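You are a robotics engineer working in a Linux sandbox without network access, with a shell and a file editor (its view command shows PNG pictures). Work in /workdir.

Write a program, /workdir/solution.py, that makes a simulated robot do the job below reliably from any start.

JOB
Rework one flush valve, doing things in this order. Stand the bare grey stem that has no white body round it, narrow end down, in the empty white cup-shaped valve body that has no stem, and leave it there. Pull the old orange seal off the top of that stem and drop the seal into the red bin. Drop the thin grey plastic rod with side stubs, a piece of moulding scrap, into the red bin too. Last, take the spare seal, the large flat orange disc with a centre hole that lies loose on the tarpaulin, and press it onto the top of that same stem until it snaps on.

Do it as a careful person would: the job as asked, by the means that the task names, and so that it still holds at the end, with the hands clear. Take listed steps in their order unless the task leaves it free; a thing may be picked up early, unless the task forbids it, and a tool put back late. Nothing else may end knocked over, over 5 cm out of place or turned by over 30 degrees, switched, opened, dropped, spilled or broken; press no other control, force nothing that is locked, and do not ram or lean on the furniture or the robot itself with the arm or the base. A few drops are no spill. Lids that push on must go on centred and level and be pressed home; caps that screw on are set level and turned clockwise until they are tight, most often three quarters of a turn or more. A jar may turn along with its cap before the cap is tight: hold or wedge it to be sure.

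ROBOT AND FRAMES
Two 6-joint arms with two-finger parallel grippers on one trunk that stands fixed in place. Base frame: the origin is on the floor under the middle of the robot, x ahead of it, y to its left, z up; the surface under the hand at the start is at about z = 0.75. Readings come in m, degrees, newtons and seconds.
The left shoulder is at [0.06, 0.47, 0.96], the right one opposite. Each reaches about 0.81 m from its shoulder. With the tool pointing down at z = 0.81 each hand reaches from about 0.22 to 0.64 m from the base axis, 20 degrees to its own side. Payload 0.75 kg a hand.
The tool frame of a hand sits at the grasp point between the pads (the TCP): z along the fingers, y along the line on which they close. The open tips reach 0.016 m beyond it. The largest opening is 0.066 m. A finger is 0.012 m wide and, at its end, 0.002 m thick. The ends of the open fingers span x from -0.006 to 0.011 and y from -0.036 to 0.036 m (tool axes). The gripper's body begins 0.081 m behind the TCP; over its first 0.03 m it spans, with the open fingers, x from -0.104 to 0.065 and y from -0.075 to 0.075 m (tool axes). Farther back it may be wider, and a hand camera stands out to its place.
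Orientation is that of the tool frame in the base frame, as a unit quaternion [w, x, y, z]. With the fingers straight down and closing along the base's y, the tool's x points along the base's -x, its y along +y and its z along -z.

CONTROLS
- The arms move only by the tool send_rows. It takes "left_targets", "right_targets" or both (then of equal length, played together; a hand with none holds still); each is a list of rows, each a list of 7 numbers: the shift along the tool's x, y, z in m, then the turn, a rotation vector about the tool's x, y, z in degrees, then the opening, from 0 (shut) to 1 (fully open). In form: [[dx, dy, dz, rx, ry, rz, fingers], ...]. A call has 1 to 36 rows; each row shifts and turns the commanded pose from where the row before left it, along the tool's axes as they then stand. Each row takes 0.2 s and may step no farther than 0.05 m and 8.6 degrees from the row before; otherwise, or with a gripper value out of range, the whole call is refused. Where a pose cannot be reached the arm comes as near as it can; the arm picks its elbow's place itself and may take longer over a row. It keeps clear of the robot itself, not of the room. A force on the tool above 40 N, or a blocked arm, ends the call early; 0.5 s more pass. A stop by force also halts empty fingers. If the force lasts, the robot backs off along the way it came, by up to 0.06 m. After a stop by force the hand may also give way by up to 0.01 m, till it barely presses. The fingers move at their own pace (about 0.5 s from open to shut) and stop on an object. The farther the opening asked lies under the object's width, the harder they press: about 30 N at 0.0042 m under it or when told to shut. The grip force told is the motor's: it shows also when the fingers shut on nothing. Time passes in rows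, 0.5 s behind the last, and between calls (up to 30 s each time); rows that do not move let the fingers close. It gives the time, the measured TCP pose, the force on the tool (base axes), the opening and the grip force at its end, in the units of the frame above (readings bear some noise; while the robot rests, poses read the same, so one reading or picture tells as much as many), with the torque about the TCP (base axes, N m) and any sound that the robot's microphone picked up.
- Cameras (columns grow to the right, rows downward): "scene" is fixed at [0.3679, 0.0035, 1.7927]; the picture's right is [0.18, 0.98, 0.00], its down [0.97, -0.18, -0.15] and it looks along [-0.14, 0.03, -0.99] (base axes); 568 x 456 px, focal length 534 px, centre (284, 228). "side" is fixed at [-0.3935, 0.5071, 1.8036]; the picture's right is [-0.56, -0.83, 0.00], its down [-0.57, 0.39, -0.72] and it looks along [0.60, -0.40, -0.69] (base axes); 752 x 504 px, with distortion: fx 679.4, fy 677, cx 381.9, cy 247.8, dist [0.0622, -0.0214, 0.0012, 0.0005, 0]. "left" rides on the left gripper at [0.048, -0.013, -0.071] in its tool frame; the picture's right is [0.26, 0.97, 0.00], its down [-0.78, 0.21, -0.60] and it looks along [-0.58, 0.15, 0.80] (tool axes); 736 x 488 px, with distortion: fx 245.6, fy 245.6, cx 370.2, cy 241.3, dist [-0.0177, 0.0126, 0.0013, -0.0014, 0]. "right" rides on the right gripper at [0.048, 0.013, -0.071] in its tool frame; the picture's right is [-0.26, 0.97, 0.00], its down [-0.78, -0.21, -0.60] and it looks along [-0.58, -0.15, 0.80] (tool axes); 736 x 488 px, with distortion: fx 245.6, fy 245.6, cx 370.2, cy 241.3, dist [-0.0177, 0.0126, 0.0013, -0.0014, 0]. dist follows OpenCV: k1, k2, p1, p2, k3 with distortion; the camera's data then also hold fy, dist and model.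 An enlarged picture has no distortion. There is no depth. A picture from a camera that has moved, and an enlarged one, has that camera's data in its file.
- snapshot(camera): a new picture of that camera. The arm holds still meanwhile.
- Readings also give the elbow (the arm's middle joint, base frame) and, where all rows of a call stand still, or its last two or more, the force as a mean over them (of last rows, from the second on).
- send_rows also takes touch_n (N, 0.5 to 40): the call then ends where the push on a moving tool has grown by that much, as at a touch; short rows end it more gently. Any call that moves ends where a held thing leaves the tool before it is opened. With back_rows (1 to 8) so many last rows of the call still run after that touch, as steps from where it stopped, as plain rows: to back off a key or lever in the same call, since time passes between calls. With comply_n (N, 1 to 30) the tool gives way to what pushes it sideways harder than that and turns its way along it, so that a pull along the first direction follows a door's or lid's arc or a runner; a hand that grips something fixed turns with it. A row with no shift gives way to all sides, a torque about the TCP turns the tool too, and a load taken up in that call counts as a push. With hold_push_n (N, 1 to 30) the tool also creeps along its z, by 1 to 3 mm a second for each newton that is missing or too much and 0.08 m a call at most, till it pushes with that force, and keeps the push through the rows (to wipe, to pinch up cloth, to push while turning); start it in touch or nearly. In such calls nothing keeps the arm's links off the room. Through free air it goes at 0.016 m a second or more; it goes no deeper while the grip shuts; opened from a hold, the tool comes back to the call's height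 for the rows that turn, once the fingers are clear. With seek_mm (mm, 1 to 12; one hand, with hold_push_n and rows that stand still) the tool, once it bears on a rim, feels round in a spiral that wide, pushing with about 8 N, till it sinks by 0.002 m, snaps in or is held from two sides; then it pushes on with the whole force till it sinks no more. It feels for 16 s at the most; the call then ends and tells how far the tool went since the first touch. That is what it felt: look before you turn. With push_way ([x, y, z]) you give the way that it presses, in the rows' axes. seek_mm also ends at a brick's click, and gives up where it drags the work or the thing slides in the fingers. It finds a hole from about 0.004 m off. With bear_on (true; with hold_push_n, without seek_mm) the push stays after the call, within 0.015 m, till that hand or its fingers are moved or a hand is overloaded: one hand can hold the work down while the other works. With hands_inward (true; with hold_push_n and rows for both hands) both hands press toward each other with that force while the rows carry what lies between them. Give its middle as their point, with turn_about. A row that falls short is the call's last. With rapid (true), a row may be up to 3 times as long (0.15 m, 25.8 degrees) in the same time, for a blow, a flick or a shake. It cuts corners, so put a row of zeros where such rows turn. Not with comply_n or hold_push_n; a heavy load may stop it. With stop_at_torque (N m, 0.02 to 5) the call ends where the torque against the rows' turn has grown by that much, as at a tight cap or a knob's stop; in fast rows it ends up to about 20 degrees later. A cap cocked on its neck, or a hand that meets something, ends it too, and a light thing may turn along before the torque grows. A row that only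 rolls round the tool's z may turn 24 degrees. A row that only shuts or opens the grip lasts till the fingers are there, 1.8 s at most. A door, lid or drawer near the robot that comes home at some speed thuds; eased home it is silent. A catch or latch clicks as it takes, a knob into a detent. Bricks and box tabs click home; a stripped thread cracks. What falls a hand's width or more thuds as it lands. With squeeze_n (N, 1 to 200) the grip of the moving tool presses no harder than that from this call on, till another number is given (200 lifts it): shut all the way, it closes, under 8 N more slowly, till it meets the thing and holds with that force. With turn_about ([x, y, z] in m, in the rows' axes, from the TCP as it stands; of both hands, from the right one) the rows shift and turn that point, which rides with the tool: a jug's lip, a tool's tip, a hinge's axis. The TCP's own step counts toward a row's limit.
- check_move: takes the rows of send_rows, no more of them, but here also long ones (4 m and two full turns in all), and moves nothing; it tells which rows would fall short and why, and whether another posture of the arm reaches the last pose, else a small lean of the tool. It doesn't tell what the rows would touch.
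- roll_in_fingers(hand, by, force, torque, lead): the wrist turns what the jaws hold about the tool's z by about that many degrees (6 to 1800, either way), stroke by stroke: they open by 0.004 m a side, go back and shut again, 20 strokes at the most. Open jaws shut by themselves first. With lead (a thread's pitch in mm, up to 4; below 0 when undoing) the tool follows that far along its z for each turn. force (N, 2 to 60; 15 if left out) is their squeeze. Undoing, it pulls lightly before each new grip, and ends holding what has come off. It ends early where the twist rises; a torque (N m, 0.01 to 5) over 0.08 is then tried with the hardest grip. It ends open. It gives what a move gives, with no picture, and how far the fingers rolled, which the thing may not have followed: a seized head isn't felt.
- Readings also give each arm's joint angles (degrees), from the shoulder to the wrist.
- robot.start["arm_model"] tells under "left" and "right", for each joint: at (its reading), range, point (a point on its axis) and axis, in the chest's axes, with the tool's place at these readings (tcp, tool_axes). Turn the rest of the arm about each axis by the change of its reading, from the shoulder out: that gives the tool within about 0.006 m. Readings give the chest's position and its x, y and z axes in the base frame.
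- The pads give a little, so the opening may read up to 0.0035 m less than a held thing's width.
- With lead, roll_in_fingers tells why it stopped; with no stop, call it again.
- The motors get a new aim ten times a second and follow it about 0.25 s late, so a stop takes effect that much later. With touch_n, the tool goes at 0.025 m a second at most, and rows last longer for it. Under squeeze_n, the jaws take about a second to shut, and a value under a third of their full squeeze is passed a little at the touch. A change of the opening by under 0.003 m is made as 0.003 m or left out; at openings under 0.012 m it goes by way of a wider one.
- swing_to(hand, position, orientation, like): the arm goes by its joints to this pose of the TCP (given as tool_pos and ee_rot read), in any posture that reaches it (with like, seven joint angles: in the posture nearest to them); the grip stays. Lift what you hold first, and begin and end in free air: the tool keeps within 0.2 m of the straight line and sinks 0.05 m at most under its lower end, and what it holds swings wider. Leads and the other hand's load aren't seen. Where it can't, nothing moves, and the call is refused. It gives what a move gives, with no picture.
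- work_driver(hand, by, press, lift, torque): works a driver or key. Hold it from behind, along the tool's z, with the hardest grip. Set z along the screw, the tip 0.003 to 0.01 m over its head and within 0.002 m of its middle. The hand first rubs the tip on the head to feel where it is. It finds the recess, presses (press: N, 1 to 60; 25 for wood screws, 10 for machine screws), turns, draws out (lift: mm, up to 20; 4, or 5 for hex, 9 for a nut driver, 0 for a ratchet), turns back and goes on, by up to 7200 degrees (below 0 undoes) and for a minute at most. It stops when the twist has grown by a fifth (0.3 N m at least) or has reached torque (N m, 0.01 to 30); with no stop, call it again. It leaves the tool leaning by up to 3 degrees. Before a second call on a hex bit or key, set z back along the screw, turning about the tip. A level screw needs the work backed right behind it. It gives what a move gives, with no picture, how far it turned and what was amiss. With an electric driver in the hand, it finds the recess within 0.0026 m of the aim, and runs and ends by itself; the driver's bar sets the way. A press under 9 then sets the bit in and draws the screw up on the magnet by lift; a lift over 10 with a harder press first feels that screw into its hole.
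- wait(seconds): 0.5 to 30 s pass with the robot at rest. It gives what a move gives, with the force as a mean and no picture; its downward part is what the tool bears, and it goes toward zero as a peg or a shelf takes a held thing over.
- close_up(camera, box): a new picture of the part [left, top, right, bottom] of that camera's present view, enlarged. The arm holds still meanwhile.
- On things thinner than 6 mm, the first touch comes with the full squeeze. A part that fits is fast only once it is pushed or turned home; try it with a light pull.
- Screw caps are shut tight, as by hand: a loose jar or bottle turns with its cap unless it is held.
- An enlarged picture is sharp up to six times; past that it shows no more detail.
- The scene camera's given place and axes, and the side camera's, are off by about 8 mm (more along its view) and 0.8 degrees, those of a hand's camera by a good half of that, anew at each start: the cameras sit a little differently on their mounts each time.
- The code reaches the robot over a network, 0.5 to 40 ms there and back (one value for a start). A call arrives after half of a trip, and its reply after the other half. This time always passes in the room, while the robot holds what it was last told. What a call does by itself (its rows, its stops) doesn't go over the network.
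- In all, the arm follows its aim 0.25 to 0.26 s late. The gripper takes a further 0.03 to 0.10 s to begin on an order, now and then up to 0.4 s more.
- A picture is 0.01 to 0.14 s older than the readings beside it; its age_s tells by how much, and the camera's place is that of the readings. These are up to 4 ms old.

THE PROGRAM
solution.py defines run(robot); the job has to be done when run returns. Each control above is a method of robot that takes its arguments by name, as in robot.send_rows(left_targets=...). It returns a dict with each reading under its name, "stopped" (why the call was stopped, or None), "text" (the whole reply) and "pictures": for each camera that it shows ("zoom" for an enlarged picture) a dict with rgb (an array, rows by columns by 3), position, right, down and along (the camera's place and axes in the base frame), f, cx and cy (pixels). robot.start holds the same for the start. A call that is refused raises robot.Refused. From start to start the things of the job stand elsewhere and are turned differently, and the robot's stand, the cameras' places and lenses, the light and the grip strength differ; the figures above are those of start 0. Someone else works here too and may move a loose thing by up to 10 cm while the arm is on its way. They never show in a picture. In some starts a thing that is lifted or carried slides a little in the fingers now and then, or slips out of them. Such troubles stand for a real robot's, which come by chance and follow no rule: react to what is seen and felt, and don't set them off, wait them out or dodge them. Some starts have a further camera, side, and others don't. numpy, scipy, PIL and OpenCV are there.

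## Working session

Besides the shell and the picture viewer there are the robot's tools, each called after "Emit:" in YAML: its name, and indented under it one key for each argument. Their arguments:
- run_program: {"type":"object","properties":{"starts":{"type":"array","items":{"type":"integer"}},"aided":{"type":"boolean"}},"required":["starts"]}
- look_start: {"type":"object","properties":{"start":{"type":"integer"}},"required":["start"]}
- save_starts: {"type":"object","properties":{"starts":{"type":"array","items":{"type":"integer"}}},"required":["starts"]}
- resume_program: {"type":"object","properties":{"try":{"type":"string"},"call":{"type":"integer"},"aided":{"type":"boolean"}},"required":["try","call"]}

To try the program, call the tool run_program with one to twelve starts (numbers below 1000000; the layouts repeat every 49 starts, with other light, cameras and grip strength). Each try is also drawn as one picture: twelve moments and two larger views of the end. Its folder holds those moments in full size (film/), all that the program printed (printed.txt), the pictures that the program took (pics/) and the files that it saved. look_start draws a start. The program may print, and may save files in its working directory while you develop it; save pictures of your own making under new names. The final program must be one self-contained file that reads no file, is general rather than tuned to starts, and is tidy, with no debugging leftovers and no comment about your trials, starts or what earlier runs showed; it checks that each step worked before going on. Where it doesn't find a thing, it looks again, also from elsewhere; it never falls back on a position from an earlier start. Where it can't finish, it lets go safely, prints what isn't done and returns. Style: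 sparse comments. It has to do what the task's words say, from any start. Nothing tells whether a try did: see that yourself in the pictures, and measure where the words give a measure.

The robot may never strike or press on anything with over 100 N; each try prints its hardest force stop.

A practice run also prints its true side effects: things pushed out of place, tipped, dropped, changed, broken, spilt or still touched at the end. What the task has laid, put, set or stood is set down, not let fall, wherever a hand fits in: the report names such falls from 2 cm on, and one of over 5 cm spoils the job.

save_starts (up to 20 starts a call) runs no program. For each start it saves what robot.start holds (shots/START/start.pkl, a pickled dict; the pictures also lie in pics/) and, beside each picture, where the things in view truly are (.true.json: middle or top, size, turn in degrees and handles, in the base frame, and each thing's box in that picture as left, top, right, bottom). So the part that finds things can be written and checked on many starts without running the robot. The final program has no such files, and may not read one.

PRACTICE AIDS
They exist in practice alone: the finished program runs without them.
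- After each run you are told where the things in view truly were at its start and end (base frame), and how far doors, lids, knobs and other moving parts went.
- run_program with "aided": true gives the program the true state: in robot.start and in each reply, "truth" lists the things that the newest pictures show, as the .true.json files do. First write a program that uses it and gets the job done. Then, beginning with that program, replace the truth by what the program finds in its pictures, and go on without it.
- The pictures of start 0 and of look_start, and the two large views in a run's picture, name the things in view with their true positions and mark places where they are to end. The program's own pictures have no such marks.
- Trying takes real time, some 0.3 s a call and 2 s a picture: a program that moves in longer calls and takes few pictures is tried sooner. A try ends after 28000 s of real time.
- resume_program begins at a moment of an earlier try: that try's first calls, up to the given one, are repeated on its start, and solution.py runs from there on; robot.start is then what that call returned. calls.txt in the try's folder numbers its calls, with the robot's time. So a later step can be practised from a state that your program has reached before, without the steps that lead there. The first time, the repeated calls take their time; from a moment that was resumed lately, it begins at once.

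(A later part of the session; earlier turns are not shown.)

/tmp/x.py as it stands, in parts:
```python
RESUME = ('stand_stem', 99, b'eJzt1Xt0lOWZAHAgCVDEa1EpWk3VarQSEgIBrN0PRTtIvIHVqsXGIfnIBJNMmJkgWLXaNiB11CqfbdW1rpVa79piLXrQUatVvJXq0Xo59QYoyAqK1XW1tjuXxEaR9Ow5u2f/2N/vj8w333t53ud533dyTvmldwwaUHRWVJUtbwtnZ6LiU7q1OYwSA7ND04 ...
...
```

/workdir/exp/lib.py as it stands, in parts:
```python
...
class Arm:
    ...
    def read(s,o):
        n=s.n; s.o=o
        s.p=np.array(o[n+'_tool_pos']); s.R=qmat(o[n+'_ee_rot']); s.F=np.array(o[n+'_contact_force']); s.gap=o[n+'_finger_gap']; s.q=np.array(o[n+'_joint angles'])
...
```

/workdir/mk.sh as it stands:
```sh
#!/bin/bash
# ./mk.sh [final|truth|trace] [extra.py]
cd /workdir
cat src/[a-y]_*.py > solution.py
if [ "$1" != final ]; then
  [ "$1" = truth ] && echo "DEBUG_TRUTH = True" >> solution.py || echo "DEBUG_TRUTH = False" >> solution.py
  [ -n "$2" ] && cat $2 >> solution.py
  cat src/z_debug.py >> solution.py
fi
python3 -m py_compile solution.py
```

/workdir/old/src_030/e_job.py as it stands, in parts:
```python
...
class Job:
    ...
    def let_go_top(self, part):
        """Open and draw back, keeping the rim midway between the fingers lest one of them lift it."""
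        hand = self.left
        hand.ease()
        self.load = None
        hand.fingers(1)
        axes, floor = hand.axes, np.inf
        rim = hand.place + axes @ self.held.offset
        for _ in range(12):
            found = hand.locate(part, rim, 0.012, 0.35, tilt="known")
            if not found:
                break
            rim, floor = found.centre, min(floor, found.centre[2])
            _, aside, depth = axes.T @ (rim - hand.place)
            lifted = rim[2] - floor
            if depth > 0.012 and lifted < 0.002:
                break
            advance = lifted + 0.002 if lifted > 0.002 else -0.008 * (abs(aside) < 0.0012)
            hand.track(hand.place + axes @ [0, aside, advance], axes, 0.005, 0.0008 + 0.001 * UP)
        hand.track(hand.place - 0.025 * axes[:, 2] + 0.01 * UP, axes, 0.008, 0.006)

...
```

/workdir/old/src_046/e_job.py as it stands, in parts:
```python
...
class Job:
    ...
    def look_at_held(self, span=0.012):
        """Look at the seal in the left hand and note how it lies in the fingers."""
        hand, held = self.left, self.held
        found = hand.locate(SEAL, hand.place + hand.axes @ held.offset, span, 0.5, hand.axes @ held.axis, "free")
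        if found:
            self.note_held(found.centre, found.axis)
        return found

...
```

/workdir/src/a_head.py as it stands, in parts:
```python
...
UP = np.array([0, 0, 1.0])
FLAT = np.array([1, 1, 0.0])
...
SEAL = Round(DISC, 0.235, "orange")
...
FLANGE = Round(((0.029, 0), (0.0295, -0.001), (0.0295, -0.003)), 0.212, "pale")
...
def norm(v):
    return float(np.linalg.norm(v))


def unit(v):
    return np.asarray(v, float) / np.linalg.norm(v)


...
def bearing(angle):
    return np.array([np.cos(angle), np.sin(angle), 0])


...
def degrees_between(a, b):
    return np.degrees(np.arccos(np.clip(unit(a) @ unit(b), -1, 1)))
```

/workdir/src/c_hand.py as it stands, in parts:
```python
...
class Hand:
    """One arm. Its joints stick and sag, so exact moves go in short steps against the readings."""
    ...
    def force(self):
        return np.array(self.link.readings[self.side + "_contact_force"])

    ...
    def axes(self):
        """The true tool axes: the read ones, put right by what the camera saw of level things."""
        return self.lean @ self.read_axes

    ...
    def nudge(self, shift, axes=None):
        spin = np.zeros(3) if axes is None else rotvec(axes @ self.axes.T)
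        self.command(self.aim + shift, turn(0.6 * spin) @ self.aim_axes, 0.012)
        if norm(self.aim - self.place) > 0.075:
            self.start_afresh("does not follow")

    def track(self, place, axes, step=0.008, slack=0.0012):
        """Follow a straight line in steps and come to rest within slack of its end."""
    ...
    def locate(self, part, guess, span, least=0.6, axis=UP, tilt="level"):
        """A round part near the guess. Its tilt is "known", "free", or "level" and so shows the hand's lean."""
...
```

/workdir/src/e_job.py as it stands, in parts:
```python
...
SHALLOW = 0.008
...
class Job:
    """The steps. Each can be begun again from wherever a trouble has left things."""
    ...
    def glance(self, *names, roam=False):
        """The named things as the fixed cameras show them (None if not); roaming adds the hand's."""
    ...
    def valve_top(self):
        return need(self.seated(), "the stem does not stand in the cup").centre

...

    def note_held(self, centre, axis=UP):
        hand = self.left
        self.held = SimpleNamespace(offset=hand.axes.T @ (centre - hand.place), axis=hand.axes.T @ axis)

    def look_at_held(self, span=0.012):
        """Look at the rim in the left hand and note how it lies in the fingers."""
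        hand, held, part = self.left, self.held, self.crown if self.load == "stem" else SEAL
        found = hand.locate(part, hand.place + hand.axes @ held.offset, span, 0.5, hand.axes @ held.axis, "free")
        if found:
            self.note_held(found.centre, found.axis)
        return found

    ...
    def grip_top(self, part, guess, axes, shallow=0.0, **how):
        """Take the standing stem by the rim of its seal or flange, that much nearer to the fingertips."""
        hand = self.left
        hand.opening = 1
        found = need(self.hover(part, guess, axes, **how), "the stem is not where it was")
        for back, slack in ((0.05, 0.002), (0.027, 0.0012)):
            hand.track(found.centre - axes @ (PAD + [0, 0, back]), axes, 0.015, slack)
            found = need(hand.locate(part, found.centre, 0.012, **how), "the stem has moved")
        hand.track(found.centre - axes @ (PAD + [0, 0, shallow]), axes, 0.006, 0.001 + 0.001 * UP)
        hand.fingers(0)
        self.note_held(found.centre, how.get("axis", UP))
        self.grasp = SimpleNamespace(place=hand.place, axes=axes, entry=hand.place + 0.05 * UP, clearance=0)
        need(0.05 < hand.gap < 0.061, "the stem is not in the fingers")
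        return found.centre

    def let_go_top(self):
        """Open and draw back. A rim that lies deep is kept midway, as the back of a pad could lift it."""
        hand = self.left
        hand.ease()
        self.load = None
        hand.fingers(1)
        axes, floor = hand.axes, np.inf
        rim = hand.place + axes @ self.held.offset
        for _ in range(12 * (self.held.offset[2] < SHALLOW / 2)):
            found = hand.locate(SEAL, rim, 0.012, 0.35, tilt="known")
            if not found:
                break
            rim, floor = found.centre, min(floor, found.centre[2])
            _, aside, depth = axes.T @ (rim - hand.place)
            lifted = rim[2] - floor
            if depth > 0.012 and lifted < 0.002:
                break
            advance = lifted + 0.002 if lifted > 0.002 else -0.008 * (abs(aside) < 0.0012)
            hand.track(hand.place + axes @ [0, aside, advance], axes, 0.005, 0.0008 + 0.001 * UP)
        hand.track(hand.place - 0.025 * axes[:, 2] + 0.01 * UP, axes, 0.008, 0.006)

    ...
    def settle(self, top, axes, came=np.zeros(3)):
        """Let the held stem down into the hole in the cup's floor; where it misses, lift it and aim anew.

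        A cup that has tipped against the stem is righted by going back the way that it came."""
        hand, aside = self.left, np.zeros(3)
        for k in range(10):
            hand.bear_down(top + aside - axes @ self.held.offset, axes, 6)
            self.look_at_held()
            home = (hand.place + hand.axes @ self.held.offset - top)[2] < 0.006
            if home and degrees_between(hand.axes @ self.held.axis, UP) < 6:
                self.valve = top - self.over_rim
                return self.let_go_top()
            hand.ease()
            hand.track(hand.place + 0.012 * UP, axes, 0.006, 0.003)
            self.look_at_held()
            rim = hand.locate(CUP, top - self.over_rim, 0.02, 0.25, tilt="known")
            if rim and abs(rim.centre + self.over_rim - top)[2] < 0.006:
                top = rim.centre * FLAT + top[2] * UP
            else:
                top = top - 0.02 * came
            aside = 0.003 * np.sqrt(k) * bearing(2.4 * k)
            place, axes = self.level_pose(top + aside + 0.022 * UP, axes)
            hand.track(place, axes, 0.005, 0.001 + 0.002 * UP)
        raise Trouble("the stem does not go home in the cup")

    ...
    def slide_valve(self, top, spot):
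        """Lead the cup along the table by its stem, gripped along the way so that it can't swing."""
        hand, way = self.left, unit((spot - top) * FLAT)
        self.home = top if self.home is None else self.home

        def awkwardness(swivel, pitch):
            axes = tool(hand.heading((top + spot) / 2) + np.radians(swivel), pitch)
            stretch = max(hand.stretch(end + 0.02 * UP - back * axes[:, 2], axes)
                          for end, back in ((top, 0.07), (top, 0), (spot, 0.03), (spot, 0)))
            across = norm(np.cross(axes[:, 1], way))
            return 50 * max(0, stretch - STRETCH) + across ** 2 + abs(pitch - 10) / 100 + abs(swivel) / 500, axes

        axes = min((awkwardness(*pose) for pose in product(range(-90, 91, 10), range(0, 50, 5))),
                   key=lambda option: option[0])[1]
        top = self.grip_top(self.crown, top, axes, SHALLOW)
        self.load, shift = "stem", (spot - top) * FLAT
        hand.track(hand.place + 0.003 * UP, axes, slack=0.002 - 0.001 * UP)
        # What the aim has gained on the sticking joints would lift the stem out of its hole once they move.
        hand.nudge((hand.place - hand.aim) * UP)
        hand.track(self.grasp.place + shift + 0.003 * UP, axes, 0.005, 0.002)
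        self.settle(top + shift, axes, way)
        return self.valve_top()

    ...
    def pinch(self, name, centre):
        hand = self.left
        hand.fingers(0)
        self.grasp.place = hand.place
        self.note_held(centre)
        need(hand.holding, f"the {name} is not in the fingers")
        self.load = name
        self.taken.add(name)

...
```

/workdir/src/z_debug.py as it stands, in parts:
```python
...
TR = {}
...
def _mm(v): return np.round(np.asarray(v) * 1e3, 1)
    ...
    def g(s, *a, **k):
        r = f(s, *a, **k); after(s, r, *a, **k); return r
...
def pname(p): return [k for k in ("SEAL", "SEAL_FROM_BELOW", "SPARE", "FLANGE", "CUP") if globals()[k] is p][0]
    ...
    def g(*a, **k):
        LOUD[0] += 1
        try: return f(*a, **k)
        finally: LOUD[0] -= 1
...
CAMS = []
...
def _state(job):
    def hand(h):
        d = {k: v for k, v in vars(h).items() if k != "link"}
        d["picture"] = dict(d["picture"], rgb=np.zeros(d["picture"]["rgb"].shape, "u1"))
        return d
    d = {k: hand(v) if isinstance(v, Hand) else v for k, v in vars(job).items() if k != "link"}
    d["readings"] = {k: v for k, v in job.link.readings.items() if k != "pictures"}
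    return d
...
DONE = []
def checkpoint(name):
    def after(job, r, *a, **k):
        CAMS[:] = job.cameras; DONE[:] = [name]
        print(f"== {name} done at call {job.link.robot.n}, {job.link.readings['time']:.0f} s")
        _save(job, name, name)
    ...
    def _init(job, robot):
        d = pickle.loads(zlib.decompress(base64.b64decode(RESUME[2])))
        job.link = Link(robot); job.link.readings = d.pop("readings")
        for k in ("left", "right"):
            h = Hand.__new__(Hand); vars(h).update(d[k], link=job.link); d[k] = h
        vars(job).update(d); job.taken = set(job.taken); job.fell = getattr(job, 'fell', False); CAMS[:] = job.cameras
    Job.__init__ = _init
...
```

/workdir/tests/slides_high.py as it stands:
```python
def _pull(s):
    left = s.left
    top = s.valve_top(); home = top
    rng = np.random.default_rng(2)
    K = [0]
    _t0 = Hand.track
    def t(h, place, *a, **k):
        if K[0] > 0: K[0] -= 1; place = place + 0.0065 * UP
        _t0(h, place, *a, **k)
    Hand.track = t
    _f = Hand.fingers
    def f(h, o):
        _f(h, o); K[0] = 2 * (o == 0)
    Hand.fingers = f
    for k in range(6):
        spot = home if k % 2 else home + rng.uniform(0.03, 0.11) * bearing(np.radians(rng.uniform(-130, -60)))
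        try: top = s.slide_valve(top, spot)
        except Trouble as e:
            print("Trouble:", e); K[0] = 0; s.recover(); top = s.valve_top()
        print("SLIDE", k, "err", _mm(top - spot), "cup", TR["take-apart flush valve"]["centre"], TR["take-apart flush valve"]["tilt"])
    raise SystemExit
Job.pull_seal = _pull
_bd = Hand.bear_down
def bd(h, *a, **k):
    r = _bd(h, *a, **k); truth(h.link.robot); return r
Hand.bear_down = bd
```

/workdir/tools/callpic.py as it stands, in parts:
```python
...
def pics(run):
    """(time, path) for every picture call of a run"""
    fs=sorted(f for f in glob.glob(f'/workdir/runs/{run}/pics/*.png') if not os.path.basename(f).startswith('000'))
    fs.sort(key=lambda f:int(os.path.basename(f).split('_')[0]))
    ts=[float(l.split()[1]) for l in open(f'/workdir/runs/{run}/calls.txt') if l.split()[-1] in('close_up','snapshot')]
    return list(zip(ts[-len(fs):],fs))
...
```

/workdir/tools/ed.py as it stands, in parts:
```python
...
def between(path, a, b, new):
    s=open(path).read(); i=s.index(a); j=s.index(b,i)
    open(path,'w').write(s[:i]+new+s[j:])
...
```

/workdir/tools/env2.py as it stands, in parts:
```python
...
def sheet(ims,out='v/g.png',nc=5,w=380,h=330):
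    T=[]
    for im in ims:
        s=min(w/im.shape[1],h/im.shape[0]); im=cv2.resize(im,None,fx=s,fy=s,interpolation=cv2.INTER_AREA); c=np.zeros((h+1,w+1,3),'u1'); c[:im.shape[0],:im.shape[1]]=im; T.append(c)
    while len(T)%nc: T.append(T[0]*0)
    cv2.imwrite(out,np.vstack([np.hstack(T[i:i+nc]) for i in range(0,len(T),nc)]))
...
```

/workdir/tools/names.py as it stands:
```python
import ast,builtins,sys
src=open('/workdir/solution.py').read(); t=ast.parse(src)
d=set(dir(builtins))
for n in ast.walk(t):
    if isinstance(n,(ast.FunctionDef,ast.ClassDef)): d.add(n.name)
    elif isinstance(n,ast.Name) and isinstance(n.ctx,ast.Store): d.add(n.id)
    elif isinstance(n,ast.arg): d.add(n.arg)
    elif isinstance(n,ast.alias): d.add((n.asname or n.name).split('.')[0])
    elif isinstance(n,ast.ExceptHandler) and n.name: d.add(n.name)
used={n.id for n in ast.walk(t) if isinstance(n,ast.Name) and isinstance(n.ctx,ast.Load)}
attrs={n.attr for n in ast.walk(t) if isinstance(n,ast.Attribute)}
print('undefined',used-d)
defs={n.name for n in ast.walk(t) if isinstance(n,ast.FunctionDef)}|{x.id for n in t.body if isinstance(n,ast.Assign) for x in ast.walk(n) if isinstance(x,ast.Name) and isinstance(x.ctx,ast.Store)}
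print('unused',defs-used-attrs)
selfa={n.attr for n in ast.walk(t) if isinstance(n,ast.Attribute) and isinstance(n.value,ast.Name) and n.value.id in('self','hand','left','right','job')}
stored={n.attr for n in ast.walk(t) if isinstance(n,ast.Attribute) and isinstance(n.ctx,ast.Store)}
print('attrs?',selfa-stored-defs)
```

```bash
cd /workdir && ls runs/055_start1134/ runs/055_start1134/pics | head -12; ls runs/055_start1134/pics | wc -l; grep -n "^65[0-9]\|^64[4-9]\| 65[0-9] " runs/055_start1134/calls.txt | cut -c1-170 | head -20; cat tools/callpic.py
```

```text
runs/055_start1134/:
calls.txt
film
film.png
pics
printed.txt
solution.py
state_call674.txt
state_call692.txt
state_call710.txt
state_call729.txt
state_call747.txt
440
644:644 444.5 s send_rows
645:645 445.2 s send_rows
646:646 445.9 s send_rows
647:647 445.9 s snapshot
648:648 446.0 s close_up
649:649 446.7 s send_rows
650:650 448.2 s send_rows
651:651 449.0 s send_rows
652:652 449.9 s send_rows
653:653 450.6 s send_rows
654:654 451.5 s send_rows
655:655 452.2 s send_rows
656:656 453.1 s send_rows
657:657 455.5 s send_rows
658:658 455.5 s close_up
659:659 457.6 s send_rows
import sys,glob,os
def pics(run):
    """(time, path) for every picture call of a run"""
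    fs=sorted(f for f in glob.glob(f'/workdir/runs/{run}/pics/*.png') if not os.path.basename(f).startswith('000'))
    fs.sort(key=lambda f:int(os.path.basename(f).split('_')[0]))
    ts=[float(l.split()[1]) for l in open(f'/workdir/runs/{run}/calls.txt') if l.split()[-1] in('close_up','snapshot')]
    return list(zip(ts[-len(fs):],fs))
def at(run,t): return [f for tt,f in pics(run) if abs(tt-t)<.06]
if __name__=='__main__':
    out=[]
    for a in sys.argv[1:]:
        if '_' in a: run=a
        else: out+=at(run,float(a))
    print(*out)
def near(run,t):
    return min(pics(run),key=lambda p:abs(p[0]-t)+(0 if 'zoom' in p[1] else 5))[1]
```

```bash
cd /workdir && python3 - <<'E'
from tools.env2 import *
from tools.callpic import *
P=[p for p in pics('055_start1134') if 445<p[0]<462]
print([(t,os.path.basename(f)) for t,f in P])
sheet([cv2.imread(f) for t,f in P][:6],'v/g.png',3,500,400)
E
```

```text
[(445.9, '694_side.png'), (446.0, '695_zoom.png'), (455.5, '705_zoom.png'), (457.6, '708_scene.png'), (457.8, '709_side.png'), (459.6, '711_left.png'), (460.9, '713_left.png')]
```

View /workdir/v/g.png

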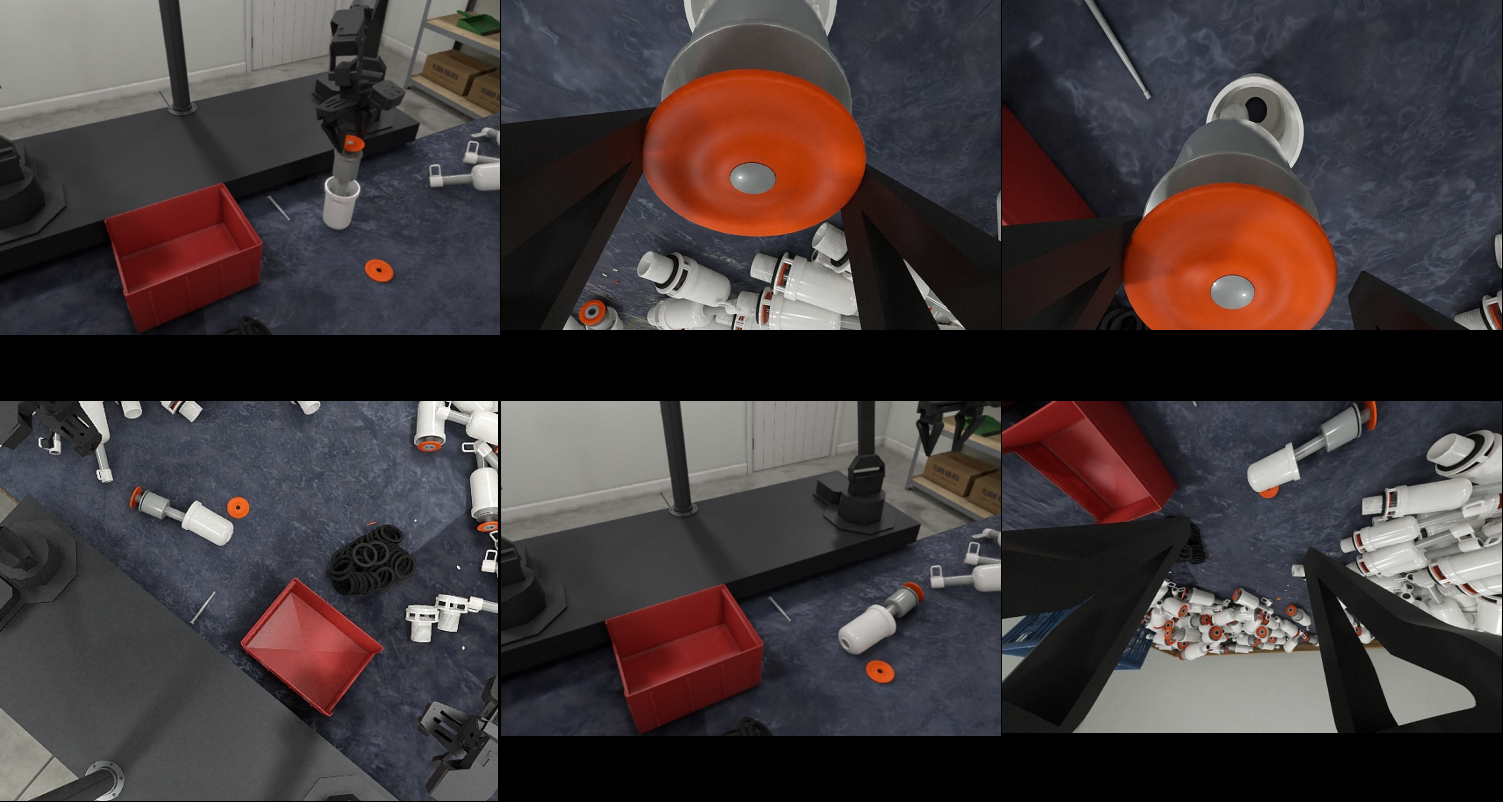

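```bash
cd /workdir && python3 - <<'E'
from tools.ed import *
sub(J,'''    def note_held(self, centre, axis=UP):
        hand = self.left
        self.held = SimpleNamespace(offset=hand.axes.T @ (centre - hand.place), axis=hand.axes.T @ axis)
''','''    def note_held(self, part, centre, axis=UP):
        hand = self.left
        self.held = SimpleNamespace(part=part, offset=hand.axes.T @ (centre - hand.place), axis=hand.axes.T @ axis)
''')
sub(J,'''        hand, held, part = self.left, self.held, self.crown if self.load == "stem" else SEAL
        found = hand.locate(part, hand.place''','''        hand, held = self.left, self.held
        found = hand.locate(held.part, hand.place''')
sub(J,"self.note_held(found.centre, found.axis)","self.note_held(held.part, found.centre, found.axis)")
sub(J,'self.note_held(found.centre, how.get("axis", UP))','self.note_held(part, found.centre, how.get("axis", UP))')
sub(J,"self.note_held(centre)","self.note_held(SEAL, centre)")
sub(J,'''        for _ in range(12 * (self.held.offset[2] < SHALLOW / 2)):
            found = hand.locate(SEAL, rim,''','''        for _ in range(12):
            found = hand.locate(self.held.part, rim,''')
sub(J,'"""Open and draw back. A rim that lies deep is kept midway, as the back of a pad could lift it."""','"""Open and draw back with the rim kept midway between the fingers, as a pad could catch and lift it."""')
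sub(Z,"job.fell = getattr(job, 'fell', False); ","job.fell = getattr(job, 'fell', False); job.held.part = getattr(job.held, 'part', SEAL); ")
E
grep -n "note_held" src/e_job.py; cat runs/045_start1134/state_stand_stem.txt tests/slides_high.py > /tmp/x.py; ./mk.sh truth /tmp/x.py; python3 tools/names.py
```

```text
165:    def note_held(self, part, centre, axis=UP):
174:            self.note_held(held.part, found.centre, found.axis)
199:        self.note_held(part, found.centre, how.get("axis", UP))
467:        self.note_held(SEAL, centre)
undefined set()
unused {'__getattr__'}
attrs? set()
```

Emit:
resume_program:
  try: "045_start1134"
  call: 99
  aided: true

```text
start 1134: the program ran to its end; ended at 484 s after 614 calls; force stops 0; side effects: none; picture: runs/056_start1134/film.png
truly, at the start (base frame, m): pull-out valve stem middle [0.43, 0.08, 0.869], turned -90.0 degrees; take-apart flush valve middle [0.35, 0.22, 0.809], turned -90.0 degrees; orange seal middle [0.43, 0.08, 0.985], turned -90.0 degrees; reject bin middle [0.32, -0.17, 0.812], turned 0.0 degrees; plastic sprue middle [0.24, 0.099, 0.753], turned 4.0 degrees; spare seal middle [0.5, 0.2, 0.752], turned -90.0 degrees; rubber washer middle [0.527, -0.113, 0.79], turned 25.0 degrees; rubber washer middle [0.507, -0.136, 0.778], turned 122.0 degrees; rubber washer middle [0.514, -0.142, 0.778], turned 87.0 degrees; rubber washer middle [0.538, -0.104, 0.789], turned 144.0 degrees; rubber washer middle [0.521, -0.152, 0.779], turned 82.0 degrees; rubber washer middle [0.527, -0.16, 0.779], turned -179.0 degrees; rubber washer middle [0.536, -0.173, 0.778], turned -121.0 degrees; rubber washer middle [0.589, -0.134, 0.806], turned -51.0 degrees; rubber washer middle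 [0.562, -0.139, 0.774], turned -118.0 degrees; rubber washer middle [0.548, -0.183, 0.776], turned -64.0 degrees
truly, at the end (base frame, m): pull-out valve stem middle [0.342, 0.209, 0.869], turned -84.0 degrees; take-apart flush valve middle [0.343, 0.209, 0.809], turned -96.0 degrees; orange seal middle [0.342, 0.209, 0.985], turned -84.0 degrees; reject bin middle [0.32, -0.17, 0.812], turned 0.0 degrees; plastic sprue middle [0.24, 0.099, 0.753], turned 4.0 degrees; spare seal middle [0.5, 0.2, 0.752], turned -90.0 degrees; valve base middle [0.547, -0.347, 0.784], turned 131.0 degrees
truly, parts that move: valve stem slides from 0 (shut) to -32 (open) mm: 1.5 at the start, 1.5 to 1.5 on the way, 1.5 at the end
SystemExit
```

```bash
cd /workdir && ./mk.sh truth runs/045_start1133/state_call422.txt
```

```text
(no output)
```

Emit:
resume_program:
  try: "045_start1133"
  call: 422
  aided: true

```text
start 1133: the program ran to its end; ended at 529 s after 200 calls; force stops 0; side effects: none; picture: runs/057_start1133/film.png
truly, at the start (base frame, m): pull-out valve stem middle [0.43, 0.08, 0.869], turned -90.0 degrees; take-apart flush valve middle [0.35, 0.22, 0.809], turned -90.0 degrees; orange seal middle [0.43, 0.08, 0.985], turned -90.0 degrees; reject bin middle [0.32, -0.17, 0.812], turned 0.0 degrees; plastic sprue middle [0.343, 0.084, 0.753], turned 146.0 degrees; rubber washer middle [0.527, -0.113, 0.79], turned 25.0 degrees; rubber washer middle [0.507, -0.136, 0.778], turned 122.0 degrees; spare seal middle [0.5, 0.2, 0.752], turned -90.0 degrees; rubber washer middle [0.538, -0.104, 0.789], turned 144.0 degrees; rubber washer middle [0.514, -0.142, 0.778], turned 87.0 degrees; rubber washer middle [0.521, -0.152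, 0.779], turned 82.0 degrees; rubber washer middle [0.527, -0.16, 0.779], turned -179.0 degrees; rubber washer middle [0.536, -0.173, 0.778], turned -121.0 degrees; rubber washer middle [0.589, -0.134, 0.806], turned -51.0 degrees; rubber washer middle [0.562, -0.139, 0.774], turned -118.0 degrees; rubber washer middle [0.548, -0.183, 0.776], turned -64.0 degrees
truly, at the end (base frame, m): pull-out valve stem middle [0.358, 0.223, 0.869], turned -85.0 degrees; take-apart flush valve middle [0.357, 0.222, 0.809], turned -97.0 degrees; orange seal middle [0.315, -0.136, 0.756], turned -107.0 degrees; reject bin middle [0.32, -0.17, 0.813], turned 0.0 degrees; plastic sprue middle [0.318, -0.142, 0.761], turned 106.0 degrees; spare seal middle [0.358, 0.223, 0.985], turned -103.0 degrees; valve base middle [0.547, -0.347, 0.784], turned 131.0 degrees
truly, parts that move: valve stem slides from 0 (shut) to -32 (open) mm: 1.5 at the start, 0.4 to 1.5 on the way, 1.5 at the end
_pickle.PicklingError: Can't pickle <class '<run_path>.Round'>: import of module '<run_path>' failed
```

```bash
cd /workdir && grep -v "ease\|nudge\|track\|vantage" runs/057_start1133/trace.txt | sed 's/  */ /g; s/ old\[[^]]*\]\/[0-9]*//; s/ rod\[.*//' | cut -c1-130 | uniq | head -64; python3 - <<'E'
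from tools.ed import *
sub(Z,'''    d["readings"] =''','''    if d["held"]: d["held"] = SimpleNamespace(**dict(vars(d["held"]), part=pname(d["held"].part)))
    d["readings"] =''')
sub(Z,"job.held.part = getattr(job.held, 'part', SEAL); ","job.held.part = globals()[getattr(job.held, 'part', 'SEAL')]; ")
E
```

```text
 376.3 L glance spare[0.425 0.2591 0.752 ]
 376.3 L grasp clear -0.004 cost 0.30 gap 0.066 z [ 0. 0. -1.] y [-0.848 0.53 0. ] entry [ 0. 0. 274.]
 376.3 L grasp clear 0.013 cost 1.59 gap 0.066 z [-0.224 -0.3584 -0.9063] y [-0.848 0.53 0. ] entry [ 0. 0. 274.7]
 389.7 L locate SPARE [0.423 0.2513 0.7531] d [2.2 6.9 1.1] n [1.2 0.8] fit 1.00
 393.6 L locate SPARE [0.4245 0.2513 0.7529] d [ 1.5 -0.1 -0.2] n [ 0.7 -1. ] fit 1.00
 395.8 L locate SPARE [0.4234 0.2521 0.7528] d [-1.1 0.8 -0.1] n [-0.5 0.1] fit 1.00
 402.3 L bear at [-0.1 0.5 2. ] free 5.5 F [-13.5 6.4 11. ] off [ 0.2 -0.4 -7.8]
 406.9 L fingers 0 0.0557 [0.4259 0.2582 0.7691] F [-2.6 2. -0.2]
 418.6 L bear at [ 1. 0.4 -0.2] free 4 F [-2.6 2.7 10.4] off [-2.6 1.1 -7.6]
 422.1 L fingers 1.0 0.0658 [0.4633 0.2906 0.7692] F [ 1.8 0.4 -0.2]
 truth stem[0.353, 0.22, 0.869]/0 cup[0.353, 0.22, 0.809]/0 spare[0.456, 0.285, 0.752]/0
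 437.6 L grasp clear 0.027 cost 0.10 gap 0.066 z [-0.0856 0.0164 -0.9962] y [0.1882 0.9821 0. ] entry [ 0. 0. 273.9]
 447.5 L locate SPARE [0.4569 0.2835 0.7512] d [-2.2 6.9 -0.8] n [-0.7 2.3] fit 1.00
 451.9 L locate SPARE [0.4566 0.2842 0.7518] d [-0.3 0.7 0.6] n [-0.5 -0.2] fit 1.00
 454.1 L locate SPARE [0.4567 0.2848 0.7519] d [0.1 0.6 0. ] n [-0.1 -0.1] fit 1.00
 460.6 L bear at [-0.1 1. 0.7] free 5.4 F [-14. 6.5 11.9] off [-2.1 1.3 -9.1]
 465.1 L fingers 0 0.0559 [0.4553 0.2863 0.767 ] F [-3.9 1.7 0.8]
 truth stem[0.353, 0.22, 0.869]/0 cup[0.353, 0.22, 0.809]/0 spare[0.464, 0.279, 1.03]/1
 477.5 L locate SEAL [0.4617 0.2783 1.0766] d [-1. 1.7 0. ] n [-3. 1.4] fit 0.90
 479.4 L locate FLANGE [0.3502 0.2142 0.9622] d [-2.1 2.5 -0.7] n [-0.2 0.6] fit 0.70
 479.4 L locate SEAL [0.4102 0.2112 1.051 ] d [ 0.1 -0.1 -0.1] n [ 0.9 -1.2] fit 0.93
 482.6 L locate FLANGE [0.3498 0.2121 0.9629] d [-0.3 -2.1 0.7] n [-0.5 -1. ] fit 0.84
 485.6 L locate FLANGE [0.3476 0.2143 0.9617] d [-2.3 2.2 -1.2] n [0. 0.] fit 0.47
 488.7 L locate SEAL [0.3472 0.2141 0.9968] d [-0. 0. 0.1] n [-0.3 0.3] fit 0.90
 peg [ 2. 1.3 -10.3]
 493.3 L locate SEAL [0.3495 0.2159 0.9924] d [-0. -0. -0.] n [-0.1 -0.2] fit 0.91
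 peg [-0. -0.4 -5.9]
 497.2 L bear at [ 0.8 -0.9 -1.7] free 4 F [ 9. -7.2 15.5] off [-0.8 0.7 -6.9]
 497.2 L locate SEAL [0.3503 0.2145 0.9881] d [0. 0. 0.] n [-0.4 0.3] fit 0.91
 peg [ 0. 1.7 -3.2]
 498.8 L locate SEAL [0.3503 0.2145 0.9881] d [-0. -0. 0.] n [-0.3 0.3] fit 0.89
 501.1 L locate SEAL [0.3491 0.2157 0.9917] d [ 0. 0. -0.] n [ 0.1 -0. ] fit 0.91
 peg [ 1.1 -0.7 -6.9]
 504.9 L bear at [ 2. -0.8 0.2] free 4 F [ 6.3 -4.7 14.3] off [ 0.1 -0.2 -7.1]
 504.9 L locate SEAL [0.3524 0.2147 0.9883] d [-0. 0. 0.] n [-0.4 0.5] fit 0.91
 peg [-1.9 0.8 -3.2]
 512.2 L locate SEAL [0.3489 0.2164 0.9907] d [-0. -0. -0.] n [ 0.1 -0.1] fit 0.91
 peg [ 1.2 -0.7 -5.6]
 518.3 L bear at [-0.3 -0.3 -2.9] free 4 F [10.7 -9.3 10.6] off [ 0.8 2.1 -1.4]
 518.3 L locate SEAL [0.3493 0.2163 0.9854] d [-0. 0. 0.] n [-0.6 0.3] fit 0.90
 sunk
 520.5 TEXT call 609 heard: snap
 522.7 L fingers 1 0.0658 [0.3484 0.2184 0.9991] F [ 0.9 -1.2 0. ]
 522.7 L locate SEAL [0.3545 0.2189 0.9834] d [ 5.7 0.8 -0.7] n [0. 0.] fit 0.81
 526.4 L let go
 528.2 L locate SEAL [0.3545 0.2191 0.9839] d [ 6.9 4.9 -0.8] n [1.5 1.4] fit 1.00
 528.2 L locate CUP [0.3534 0.2193 0.869 ] d [-1.1 0.2 2.1] n [0. 0.] fit 0.51
 truth stem[0.358, 0.223, 0.869]/0 cup[0.357, 0.222, 0.809]/0 spare[0.358, 0.223, 0.985]/0
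== slide_home done at call 622, 528 s
Traceback (most recent call last):
 File "solution.py", line 1740, in run
 try: _run(Counted(robot, RESUME[1] if 'RESUME' in globals() else 0))
 ~~~~^^^^^^^^^^^^^^^^^^^^^^^^^^^^^^^^^^^^^^^^^^^^^^^^^^^^^^^^^^^
 File "solution.py", line 1621, in run
 while steps and job.attempt(steps[0][1]):
 ~~~~~~~~~~~^^^^^^^^^^^^^
 File "solution.py", line 1605, in attempt
 step()
 ~~~~^^
 File "solution.py", line 1646, in g
 r = f(s, *a, **k); after(s, r, *a, **k); return r
 File "solution.py", line 1551, in fit_spare
 self.slide_home()
 ~~~~~~~~~~~~~~~^^
```

```bash
cd /workdir && python3 - <<'E'
from tools.ed import *
sub(Z,'''        CAMS[:] = job.cameras; DONE[:] = [name]
''','''        if name == "slide_home" and job.snapped: return
        CAMS[:] = job.cameras; DONE[:] = [name]
''')
E
cat > tests/crowd.py <<'E'
_fs = Job.fit_spare
ONCE = []
def _fit(s):
    if not ONCE:
        ONCE.append(1)
        spare, stem = s.glance("spare", "bare stem")
        top = s.valve_top()
        d = (spare.centre - stem.centre) * FLAT
        s.slide_valve(top, top + d - 0.066 * unit(d))
        s.taken.add("spare")
    _fs(s)
Job.fit_spare = _fit
E
cat runs/045_start1128/state_bin_sprue.txt tests/crowd.py > /tmp/x.py; ./mk.sh truth /tmp/x.py
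```

```text
(no output)
```

Emit:
resume_program:
  try: "045_start1128"
  call: 338
  aided: true

```text
start 1128: the program ran to its end; ended at 596 s after 305 calls; force stops 0; side effects: open valve was pushed out of place; picture: runs/058_start1128/film.png
truly, at the start (base frame, m): pull-out valve stem middle [0.43, 0.13, 0.869], turned -90.0 degrees; take-apart flush valve middle [0.35, 0.27, 0.809], turned -90.0 degrees; orange seal middle [0.43, 0.13, 0.985], turned -90.0 degrees; reject bin middle [0.32, -0.12, 0.812], turned 0.0 degrees; plastic sprue middle [0.249, 0.179, 0.753], turned 6.0 degrees; spare seal middle [0.5, 0.25, 0.752], turned -90.0 degrees
truly, at the end (base frame, m): pull-out valve stem middle [0.56, 0.331, 0.774], turned -87.0 degrees; take-apart flush valve middle [0.454, 0.317, 0.785], turned -99.0 degrees; orange seal middle [0.319, -0.079, 0.756], turned -106.0 degrees; reject bin middle [0.32, -0.12, 0.813], turned 0.0 degrees; plastic sprue middle [0.319, -0.077, 0.761], turned 109.0 degrees; valve stem middle [0.423, 0.671, 0.807], slid to 0.0015 (shut 0.0, open -0.032)
truly, parts that move: valve stem slides from 0 (shut) to -32 (open) mm: 1.5 at the start, -2.3 to 1.5 on the way, 1.5 at the end
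Trouble: the bare stem can't be found.
Trouble: the bare stem can't be found.
Trouble: the bare stem can't be found.
Trouble: the bare stem can't be found.
Trouble: the bare stem can't be found.
Trouble: the bare stem can't be found.
Trouble: the bare stem can't be found.
Trouble: the bare stem can't be found.
Trouble: the bare stem can't be found.
Trouble: the bare stem can't be found.
Trouble: the bare stem can't be found.
Trouble: the bare stem can't be found.
Not done: pressing the spare seal on.
Not done: pressing the spare seal on.
```

```bash
cd /workdir && awk '/stem can.t/{exit} {print}' runs/058_start1128/trace.txt | grep -v "ease\|nudge\|vantage" | sed 's/  */ /g; s/ old\[[^]]*\]\/[0-9]*//; s/ rod\[.*//' | cut -c1-130 | uniq | head -70
```

```text
 296.3 L glance spare[0.512 0.257 0.752] bare stem[0.3625 0.281 0.962 ]
 298.7 L locate FLANGE [0.3541 0.2696 0.9635] d [ 0.8 0.2 -0.2] n [0.1 0.3] fit 0.83
 298.7 L locate CUP [0.3556 0.2706 0.8699] d [1.5 1. 0.4] n [0. 0.] fit 0.47
 truth stem[0.351, 0.273, 0.869]/0 cup[0.351, 0.274, 0.809]/0 spare[0.5, 0.25, 0.752]/0
 301.6 L locate FLANGE [0.3504 0.2658 0.9643] d [-3.7 -3.8 0.8] n [-1. -2.5] fit 0.96
 307.3 L track [0.3506 0.2715 1.0141] err [0.3 0.2 0.3] off [ -2.8 -2.3 -19.1] F [1.9 1. 6.2]
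 307.3 L locate FLANGE [0.3513 0.2688 0.9635] d [ 0.9 3.1 -0.9] n [0.4 0.3] fit 0.90
 313.5 L track [0.3514 0.2706 0.9906] err [-0.1 0.3 -0.7] off [ -0.4 -2.1 -10.9] F [-7.2 5.4 -5.6]
 313.5 L locate FLANGE [0.3513 0.2697 0.9637] d [-0. 0.9 0.2] n [0.1 0.1] fit 0.66
 316.7 L track [0.3512 0.2681 0.9721] err [-0. -0.7 0.6] off [ -2.4 1.2 -18.6] F [ 0.5 -0.8 6.6]
 318.2 L fingers 0 0.0568 [0.3512 0.2672 0.9722] F [-5.9 2.9 1.1]
 321.1 L track [0.3512 0.2672 0.9752] err [-0.9 0.6 0. ] off [ 1.1 -0.1 -13.3] F [-10.7 6.3 -2.9]
 334.9 L track [0.4384 0.2535 0.9752] err [ 0.9 -0.3 0. ] off [ 4.5 4.4 -21.9] F [-15.9 5.5 7. ]
 336.3 L bear at [ 1.7 -0.9 3. ] free 7.0 F [-5.8 1.3 16.4] off [ 3.1 5.2 -25.9]
 336.3 L locate FLANGE NONE [0.4402 0.2551 0.9667]
 339.7 L fingers 1 0.066 [0.4406 0.2528 0.9754] F [-4.3 1.4 -2.6]
 339.7 L locate FLANGE NONE [0.4407 0.2553 0.9669]
 344.3 L track [0.4406 0.2572 1.01 ] err [-0.2 -0.8 0.4] off [1. 0.8 1. ] F [ 0.2 -0.7 -9.1]
 344.3 L let go
 345.2 TEXT call 401 heard: thud
 348.0 L locate FLANGE NONE [0.4385 0.256 0.9637]
 362.2 L glance bare stemNone
```

```bash
cd /workdir && python3 - <<'E'
from tools.env2 import *
from tools.callpic import *
P=[p for p in pics('058_start1128') if 313<p[0]<340]
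print([(t,os.path.basename(f)) for t,f in P])
sheet([cv2.imread(f) for t,f in P][:3],'v/g.png',3,500,400)
E
grep -h -A1 "L track" runs/04[35]_start*/trace.txt | grep "locate FLANGE" | awk '{print $NF}' | sort | uniq -c | sort -k2 | head -0; python3 - <<'E'
import glob,re
for f in sorted(glob.glob('/workdir/runs/04[358]_start*/trace.txt')):
    L=[l for l in open(f).read().split('\n') if 'nudge' not in l]
    for i,l in enumerate(L[:-3]):
        if 'L fingers 0 ' in l and 'track' in L[i+1] and 'track' in L[i+2] and 'locate' in L[i+3]:
            o=lambda s: re.findall(r'off \[([^]]*)\]',s)[0].split()[-1]
            print(f[14:27],o(L[i-1]),o(L[i+1]),o(L[i+2]),re.sub(' +',' ',L[i+3][15:23]+L[i+3].split(' n ')[-1][:30]))
E
```

```text
[(313.5, '400_zoom.png'), (336.3, '432_zoom.png'), (339.7, '435_zoom.png')]
043_start1080 -4.9 3.9 0.4  SEAL [0[-0.3 0.1] fit 0.86
043_start1080 -24.1 -14.8 -6.3  FLANGE [0. 0.1] fit 0.62
043_start1083 -5.2 6.3 0.1  SEAL [0[-0.6 -0.1] fit 0.92
043_start1083 -20.1 -11.3 -6.5  FLANGE [-0.5 0.4] fit 0.68
043_start1087 -5.3 2.9 -0.3  SEAL [0[-0.6 0.2] fit 0.92
043_start1091 -6.1 2.4 0.2  SEAL [0[-0.3 0.2] fit 0.85
043_start1091 -17.9 -8.6 -5.  FLANGE [-0.6 0.6] fit 0.57
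043_start1093 -5. 2.5 7.4  SEAL [0[-0.2 -0.2] fit 0.82
043_start1093 -17.3 -8.9 -7.8  FLANGE [-0.2 0.7] fit 0.60
043_start1097 -5.6 2.9 -1.1  SEAL [0[-0.6 0.2] fit 0.88
043_start1097 -16.7 -13.7 -3.4  FLANGE [-0.5 -0.3] fit 0.63
043_start1103 -7.3 -2.1 -1.9  SEAL [0[ 0.2 -0.1] fit 0.91
043_start1126 -6.2 -0.7 -0.7  SEAL [0[0.2 0.3] fit 0.88
043_start1126 -20. -14.2 -4.5  FLANGE [-0.2 0.1] fit 0.67
045_start1127 4.7 7.5 0.2  SEAL [0[-0.3 0.3] fit 0.88
045_start1127 -20.5 -11.4 -4.9  FLANGE [-1.8 1.8] fit 0.55
045_start1128 -6.1 5.7 0.6  SEAL [0[-0.6 -0.3] fit 0.93
045_start1128 -17.5 -8.5 -4.1  FLANGE [-0.3 0.7] fit 0.65
045_start1130 -7.1 0.6 7.  SEAL [0[-0.4 0.7] fit 0.82
045_start1131 -5.7 3.4 -0.2  SEAL [0[-0.1 -0.3] fit 0.92
045_start1131 -20.8 -8.8 -5.4  FLANGE [0.1 1. ] fit 0.63
045_start1133 -4. 0.6 4.9  SEAL [0[ 0.2 -0. ] fit 0.72
045_start1133 -20.4 -10.8 -16.5  FLANGE [-1.1 0.8] fit 0.62
045_start1134 -8.6 7. 8.  SEAL [0[-0.3 -7.4] fit 0.97
045_start1135 -6.4 1.8 10.7  SEAL [0[-0.1 -0.4] fit 0.82
045_start1135 -14.2 -12.3 -17.5  FLANGE [0.4 0.4] fit 0.50
045_start1143 -3.7 0.9 6.2  SEAL [0[-0.7 -0.1] fit 0.93
045_start1143 -19.3 -15.2 -16.8  FLANGE [ 0.2 -0.7] fit 0.57
045_start1150 -25. -11.7 -20.9  SEAL [0[ 0.2 -0. ] fit 0.91
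045_start1150 -26. -20.7 -5.4  FLANGE [-0.3 0.2] fit 0.69
045_start1154 -2.9 0.8 1.3  SEAL [0[ 0.8 -0.1] fit 0.81
045_start1154 -5. 5.8 14.3  FLANGE [-0.1 1.4] fit 0.59
045_start1161 -4.9 1.3 -1.4  SEAL [0[0.1 0.2] fit 0.97
045_start1161 -18.4 -12.4 -3.3  FLANGE [0.1 0.1] fit 0.62
045_start1164 -6.7 9.9 4.2  SEAL [0[-0.2 0.2] fit 0.91
045_start1164 -9.6 -5.9 -14.5  FLANGE [0.4 0.7] fit 0.75
048_start1134 -5.8 -1. -1.  SEAL [0[0.1 0.3] fit 0.97
```

View /workdir/v/g.png

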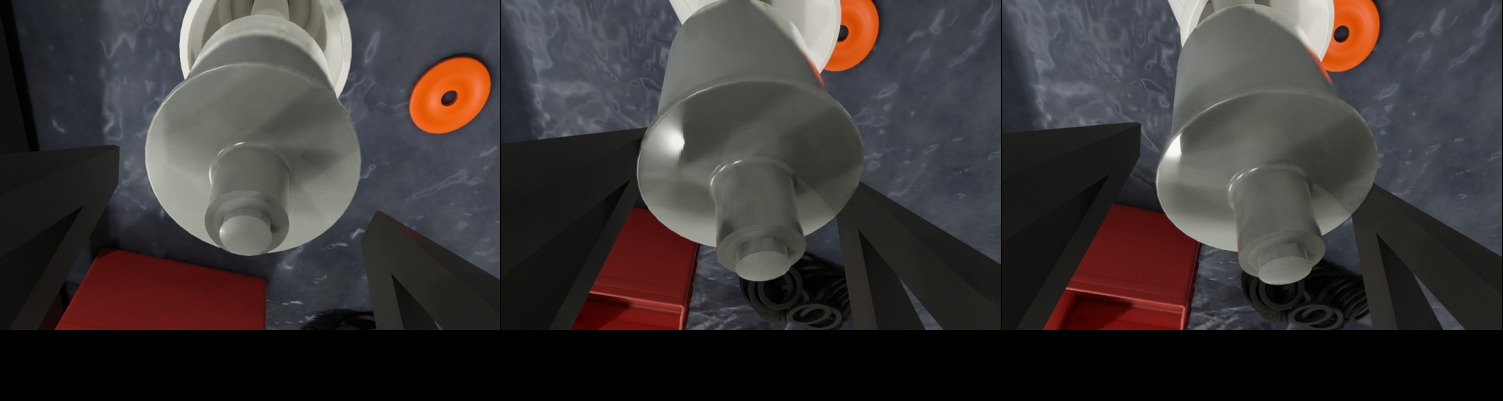

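```bash
cd /workdir && python3 - <<'E'
from tools.ed import *
between(J,"        hand.track(hand.place + 0.003 * UP, axes, slack=0.002 - 0.001 * UP)","        self.settle(top + shift, axes, way)",'''        # It is eased up only while moving: an aim wound up at rest would jerk it out of the cup's hole.
        for place in np.linspace(hand.place, hand.place + shift, int(norm(shift) / 0.005) + 2)[1:]:
            hand.nudge(place + 0.002 * UP - hand.place, axes)
''')
between(J,"            self.look_at_held()\n            home =","                self.valve = top - self.over_rim",'''            held = self.look_at_held()
            proud = (hand.place + hand.axes @ self.held.offset - top)[2]
            if proud < (0.006 if held else 0.002) and not (held and degrees_between(held.axis, UP) > 5):
''')
sub(J,"span, 0.5, hand.axes @ held.axis","span, 0.45, hand.axes @ held.axis")
E
cat > tests/slides.py <<'E'
def _go(s):
    left = s.left
    top = s.valve_top(); home = top
    rng = np.random.default_rng(int(left.link.readings["time"]))
    Z = []
    _n = Hand.nudge
    def n(h, d, axes=None):
        _n(h, d, axes); Z.append((h.place[2], h.force[2]))
    Hand.nudge = n
    _f = Hand.fingers
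    def f(h, o):
        _f(h, o); Z.clear()
    Hand.fingers = f
    _se = Job.settle
    def se(j, *a):
        z = np.array(Z); print("SLIDE z", np.round((z[:, 0] - s.grasp.place[2]) * 1e3).astype(int), "Fz", np.round(z[:, 1].max()))
        _se(j, *a)
    Job.settle = se
    for k in range(10):
        spot = home if k % 2 else home + rng.uniform(0.03, 0.11) * bearing(np.radians(rng.uniform(-130, -60) if k % 4 else rng.uniform(30, 120)))
        top = s.slide_valve(top, spot)
        print("SLIDE", k, "err", _mm(top - spot), TR["take-apart flush valve"]["tilt"])
    raise SystemExit
Job.pull_seal = Job.fit_spare = _go
if RESUME[0] == "bin_sprue": Job.pull_seal = lambda s: None
E
cat runs/045_start1128/state_bin_sprue.txt tests/slides.py > /tmp/x.py; ./mk.sh truth /tmp/x.py
```

```text
(no output)
```

Emit:
resume_program:
  try: "045_start1128"
  call: 338
  aided: true

```text
start 1128: the program ran to its end; ended at 738 s after 628 calls; force stops 0; side effects: none; picture: runs/059_start1128/film.png
truly, at the start (base frame, m): pull-out valve stem middle [0.43, 0.13, 0.869], turned -90.0 degrees; take-apart flush valve middle [0.35, 0.27, 0.809], turned -90.0 degrees; orange seal middle [0.43, 0.13, 0.985], turned -90.0 degrees; reject bin middle [0.32, -0.12, 0.812], turned 0.0 degrees; plastic sprue middle [0.249, 0.179, 0.753], turned 6.0 degrees; spare seal middle [0.5, 0.25, 0.752], turned -90.0 degrees
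truly, at the end (base frame, m): pull-out valve stem middle [0.354, 0.272, 0.869], turned -84.0 degrees; take-apart flush valve middle [0.353, 0.272, 0.809], turned -95.0 degrees; orange seal middle [0.319, -0.079, 0.756], turned -106.0 degrees; reject bin middle [0.32, -0.12, 0.813], turned 0.0 degrees; plastic sprue middle [0.319, -0.077, 0.761], turned 109.0 degrees; spare seal middle [0.5, 0.25, 0.752], turned -90.0 degrees
truly, parts that move: valve stem slides from 0 (shut) to -32 (open) mm: 1.5 at the start, 0.4 to 1.5 on the way, 1.5 at the end
SystemExit
```

```bash
cd /workdir && cat > sl.sh <<'E'
grep -v "ease\|nudge" runs/$1/trace.txt | grep -A1 "SLIDE\|bear at\|Trouble" | grep "SLIDE\|bear at\|locate.*\(FLANGE\|SEAL\)\|Trouble" | sed 's/  */ /g; s/ free.*//; s/L locate \([A-Z]*\) \[[^]]*\]/\1/; s/^ *[0-9.]* L\?//' | awk '/SLIDE z/{printf "\n"; k=0} k++<3{printf "%s | ", $0} /SLIDE [0-9]/{printf "%s", $0}'
E
bash sl.sh 059_start1128; cat runs/045_start1134/state_stand_stem.txt tests/slides.py > /tmp/x.py; ./mk.sh truth /tmp/x.py
```

```text
SLIDE z [0 0 0 0 0 0 2 2 1 2 2 2 2 3] Fz 9.0 |  bear at [ 1.8 -1.1 0.4] | FLANGE d [0.1 0.2 0.1] n [-1.1 0.1] fit 0.61 | SLIDE 0 err [ 7.2 -2.4 0.9] 0
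SLIDE z [0 1 2 3 3 1 2 2 3 3 1 2 3 2] Fz -0.0 |  bear at [ 1.2 -1.4 0.2] | FLANGE d [-0.4 0.4 -0.1] n [-0.4 0.1] fit 0.61 | SLIDE 1 err [ 1.9 -0.7 0.1] 0
SLIDE z [0 1 2 2 2 3 2 2 1 3 3 2 2 1] Fz -3.0 |  bear at [ 0.9 -1.4 0.1] | FLANGE d [-0.9 0.4 0.1] n [-0.4 1. ] fit 0.59 | SLIDE 2 err [ 2.9 -6. 0.4] 0
SLIDE z [1 0 0 0 0 0 0 1 2 2 2 2 3 2] Fz 11.0 |  bear at [0.7 0.4 0.3] | FLANGE d [0.4 1. 0.1] n [-0.3 1. ] fit 0.57 | SLIDE 3 err [ 2.6 -3.2 0.5] 0
SLIDE z [0 0 0 0 0 0 1 2 2 2 1 2 2 3 1 2] Fz 8.0 |  bear at [0.8 0.4 0.2] | FLANGE d [-0.6 0.1 0.5] n [-0.8 0.5] fit 0.58 | SLIDE 4 err [ 5. -2.5 0.4] 0
SLIDE z [0 0 0 2 2 3 4 1 2 2 3 1 2 3 2] Fz 1.0 |  bear at [ 0.7 -0.6 0.1] | FLANGE d [-0.7 0.2 -0.7] n [-0.1 0.4] fit 0.57 | SLIDE 5 err [ 1.4 -1.5 0. ] 0
SLIDE z [3 3 2 2 2 2 2] Fz -2.0 |  bear at [ 1.7 -1.9 -0.1] | FLANGE d [-0.2 -0.5 -0.3] n [-0.4 0.3] fit 0.58 | SLIDE 6 err [ 4.6 -5. 0.3] 0
SLIDE z [0 0 0 0 0 0 2 2] Fz 11.0 |  bear at [1.4 0.5 0.1] | FLANGE d [0.1 0.9 0.2] n [0.1 1.1] fit 0.61 | SLIDE 7 err [ 2.1 -4. 0.5] 0
SLIDE z [0 0 0 3 2 2 3 2 2 2 1 2 2 2 2 2 2] Fz -1.0 |  bear at [ 3. -0.8 0. ] | FLANGE d [-0.4 0.1 -0.2] n [-0.4 0.1] fit 0.63 | SLIDE 8 err [ 5.6 -1.7 0.4] 0
SLIDE z [0 0 0 0 0 1 2 2 3 2 2 2 3 2 2 2 3] Fz 6.0 |  bear at [ 0.6 -1.4 0. ] | FLANGE d [-0.5 0.2 -0.3] n [-0.3 0.4] fit 0.62 | SLIDE 9 err [ 3.2 -0.9 0.5] 0
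```

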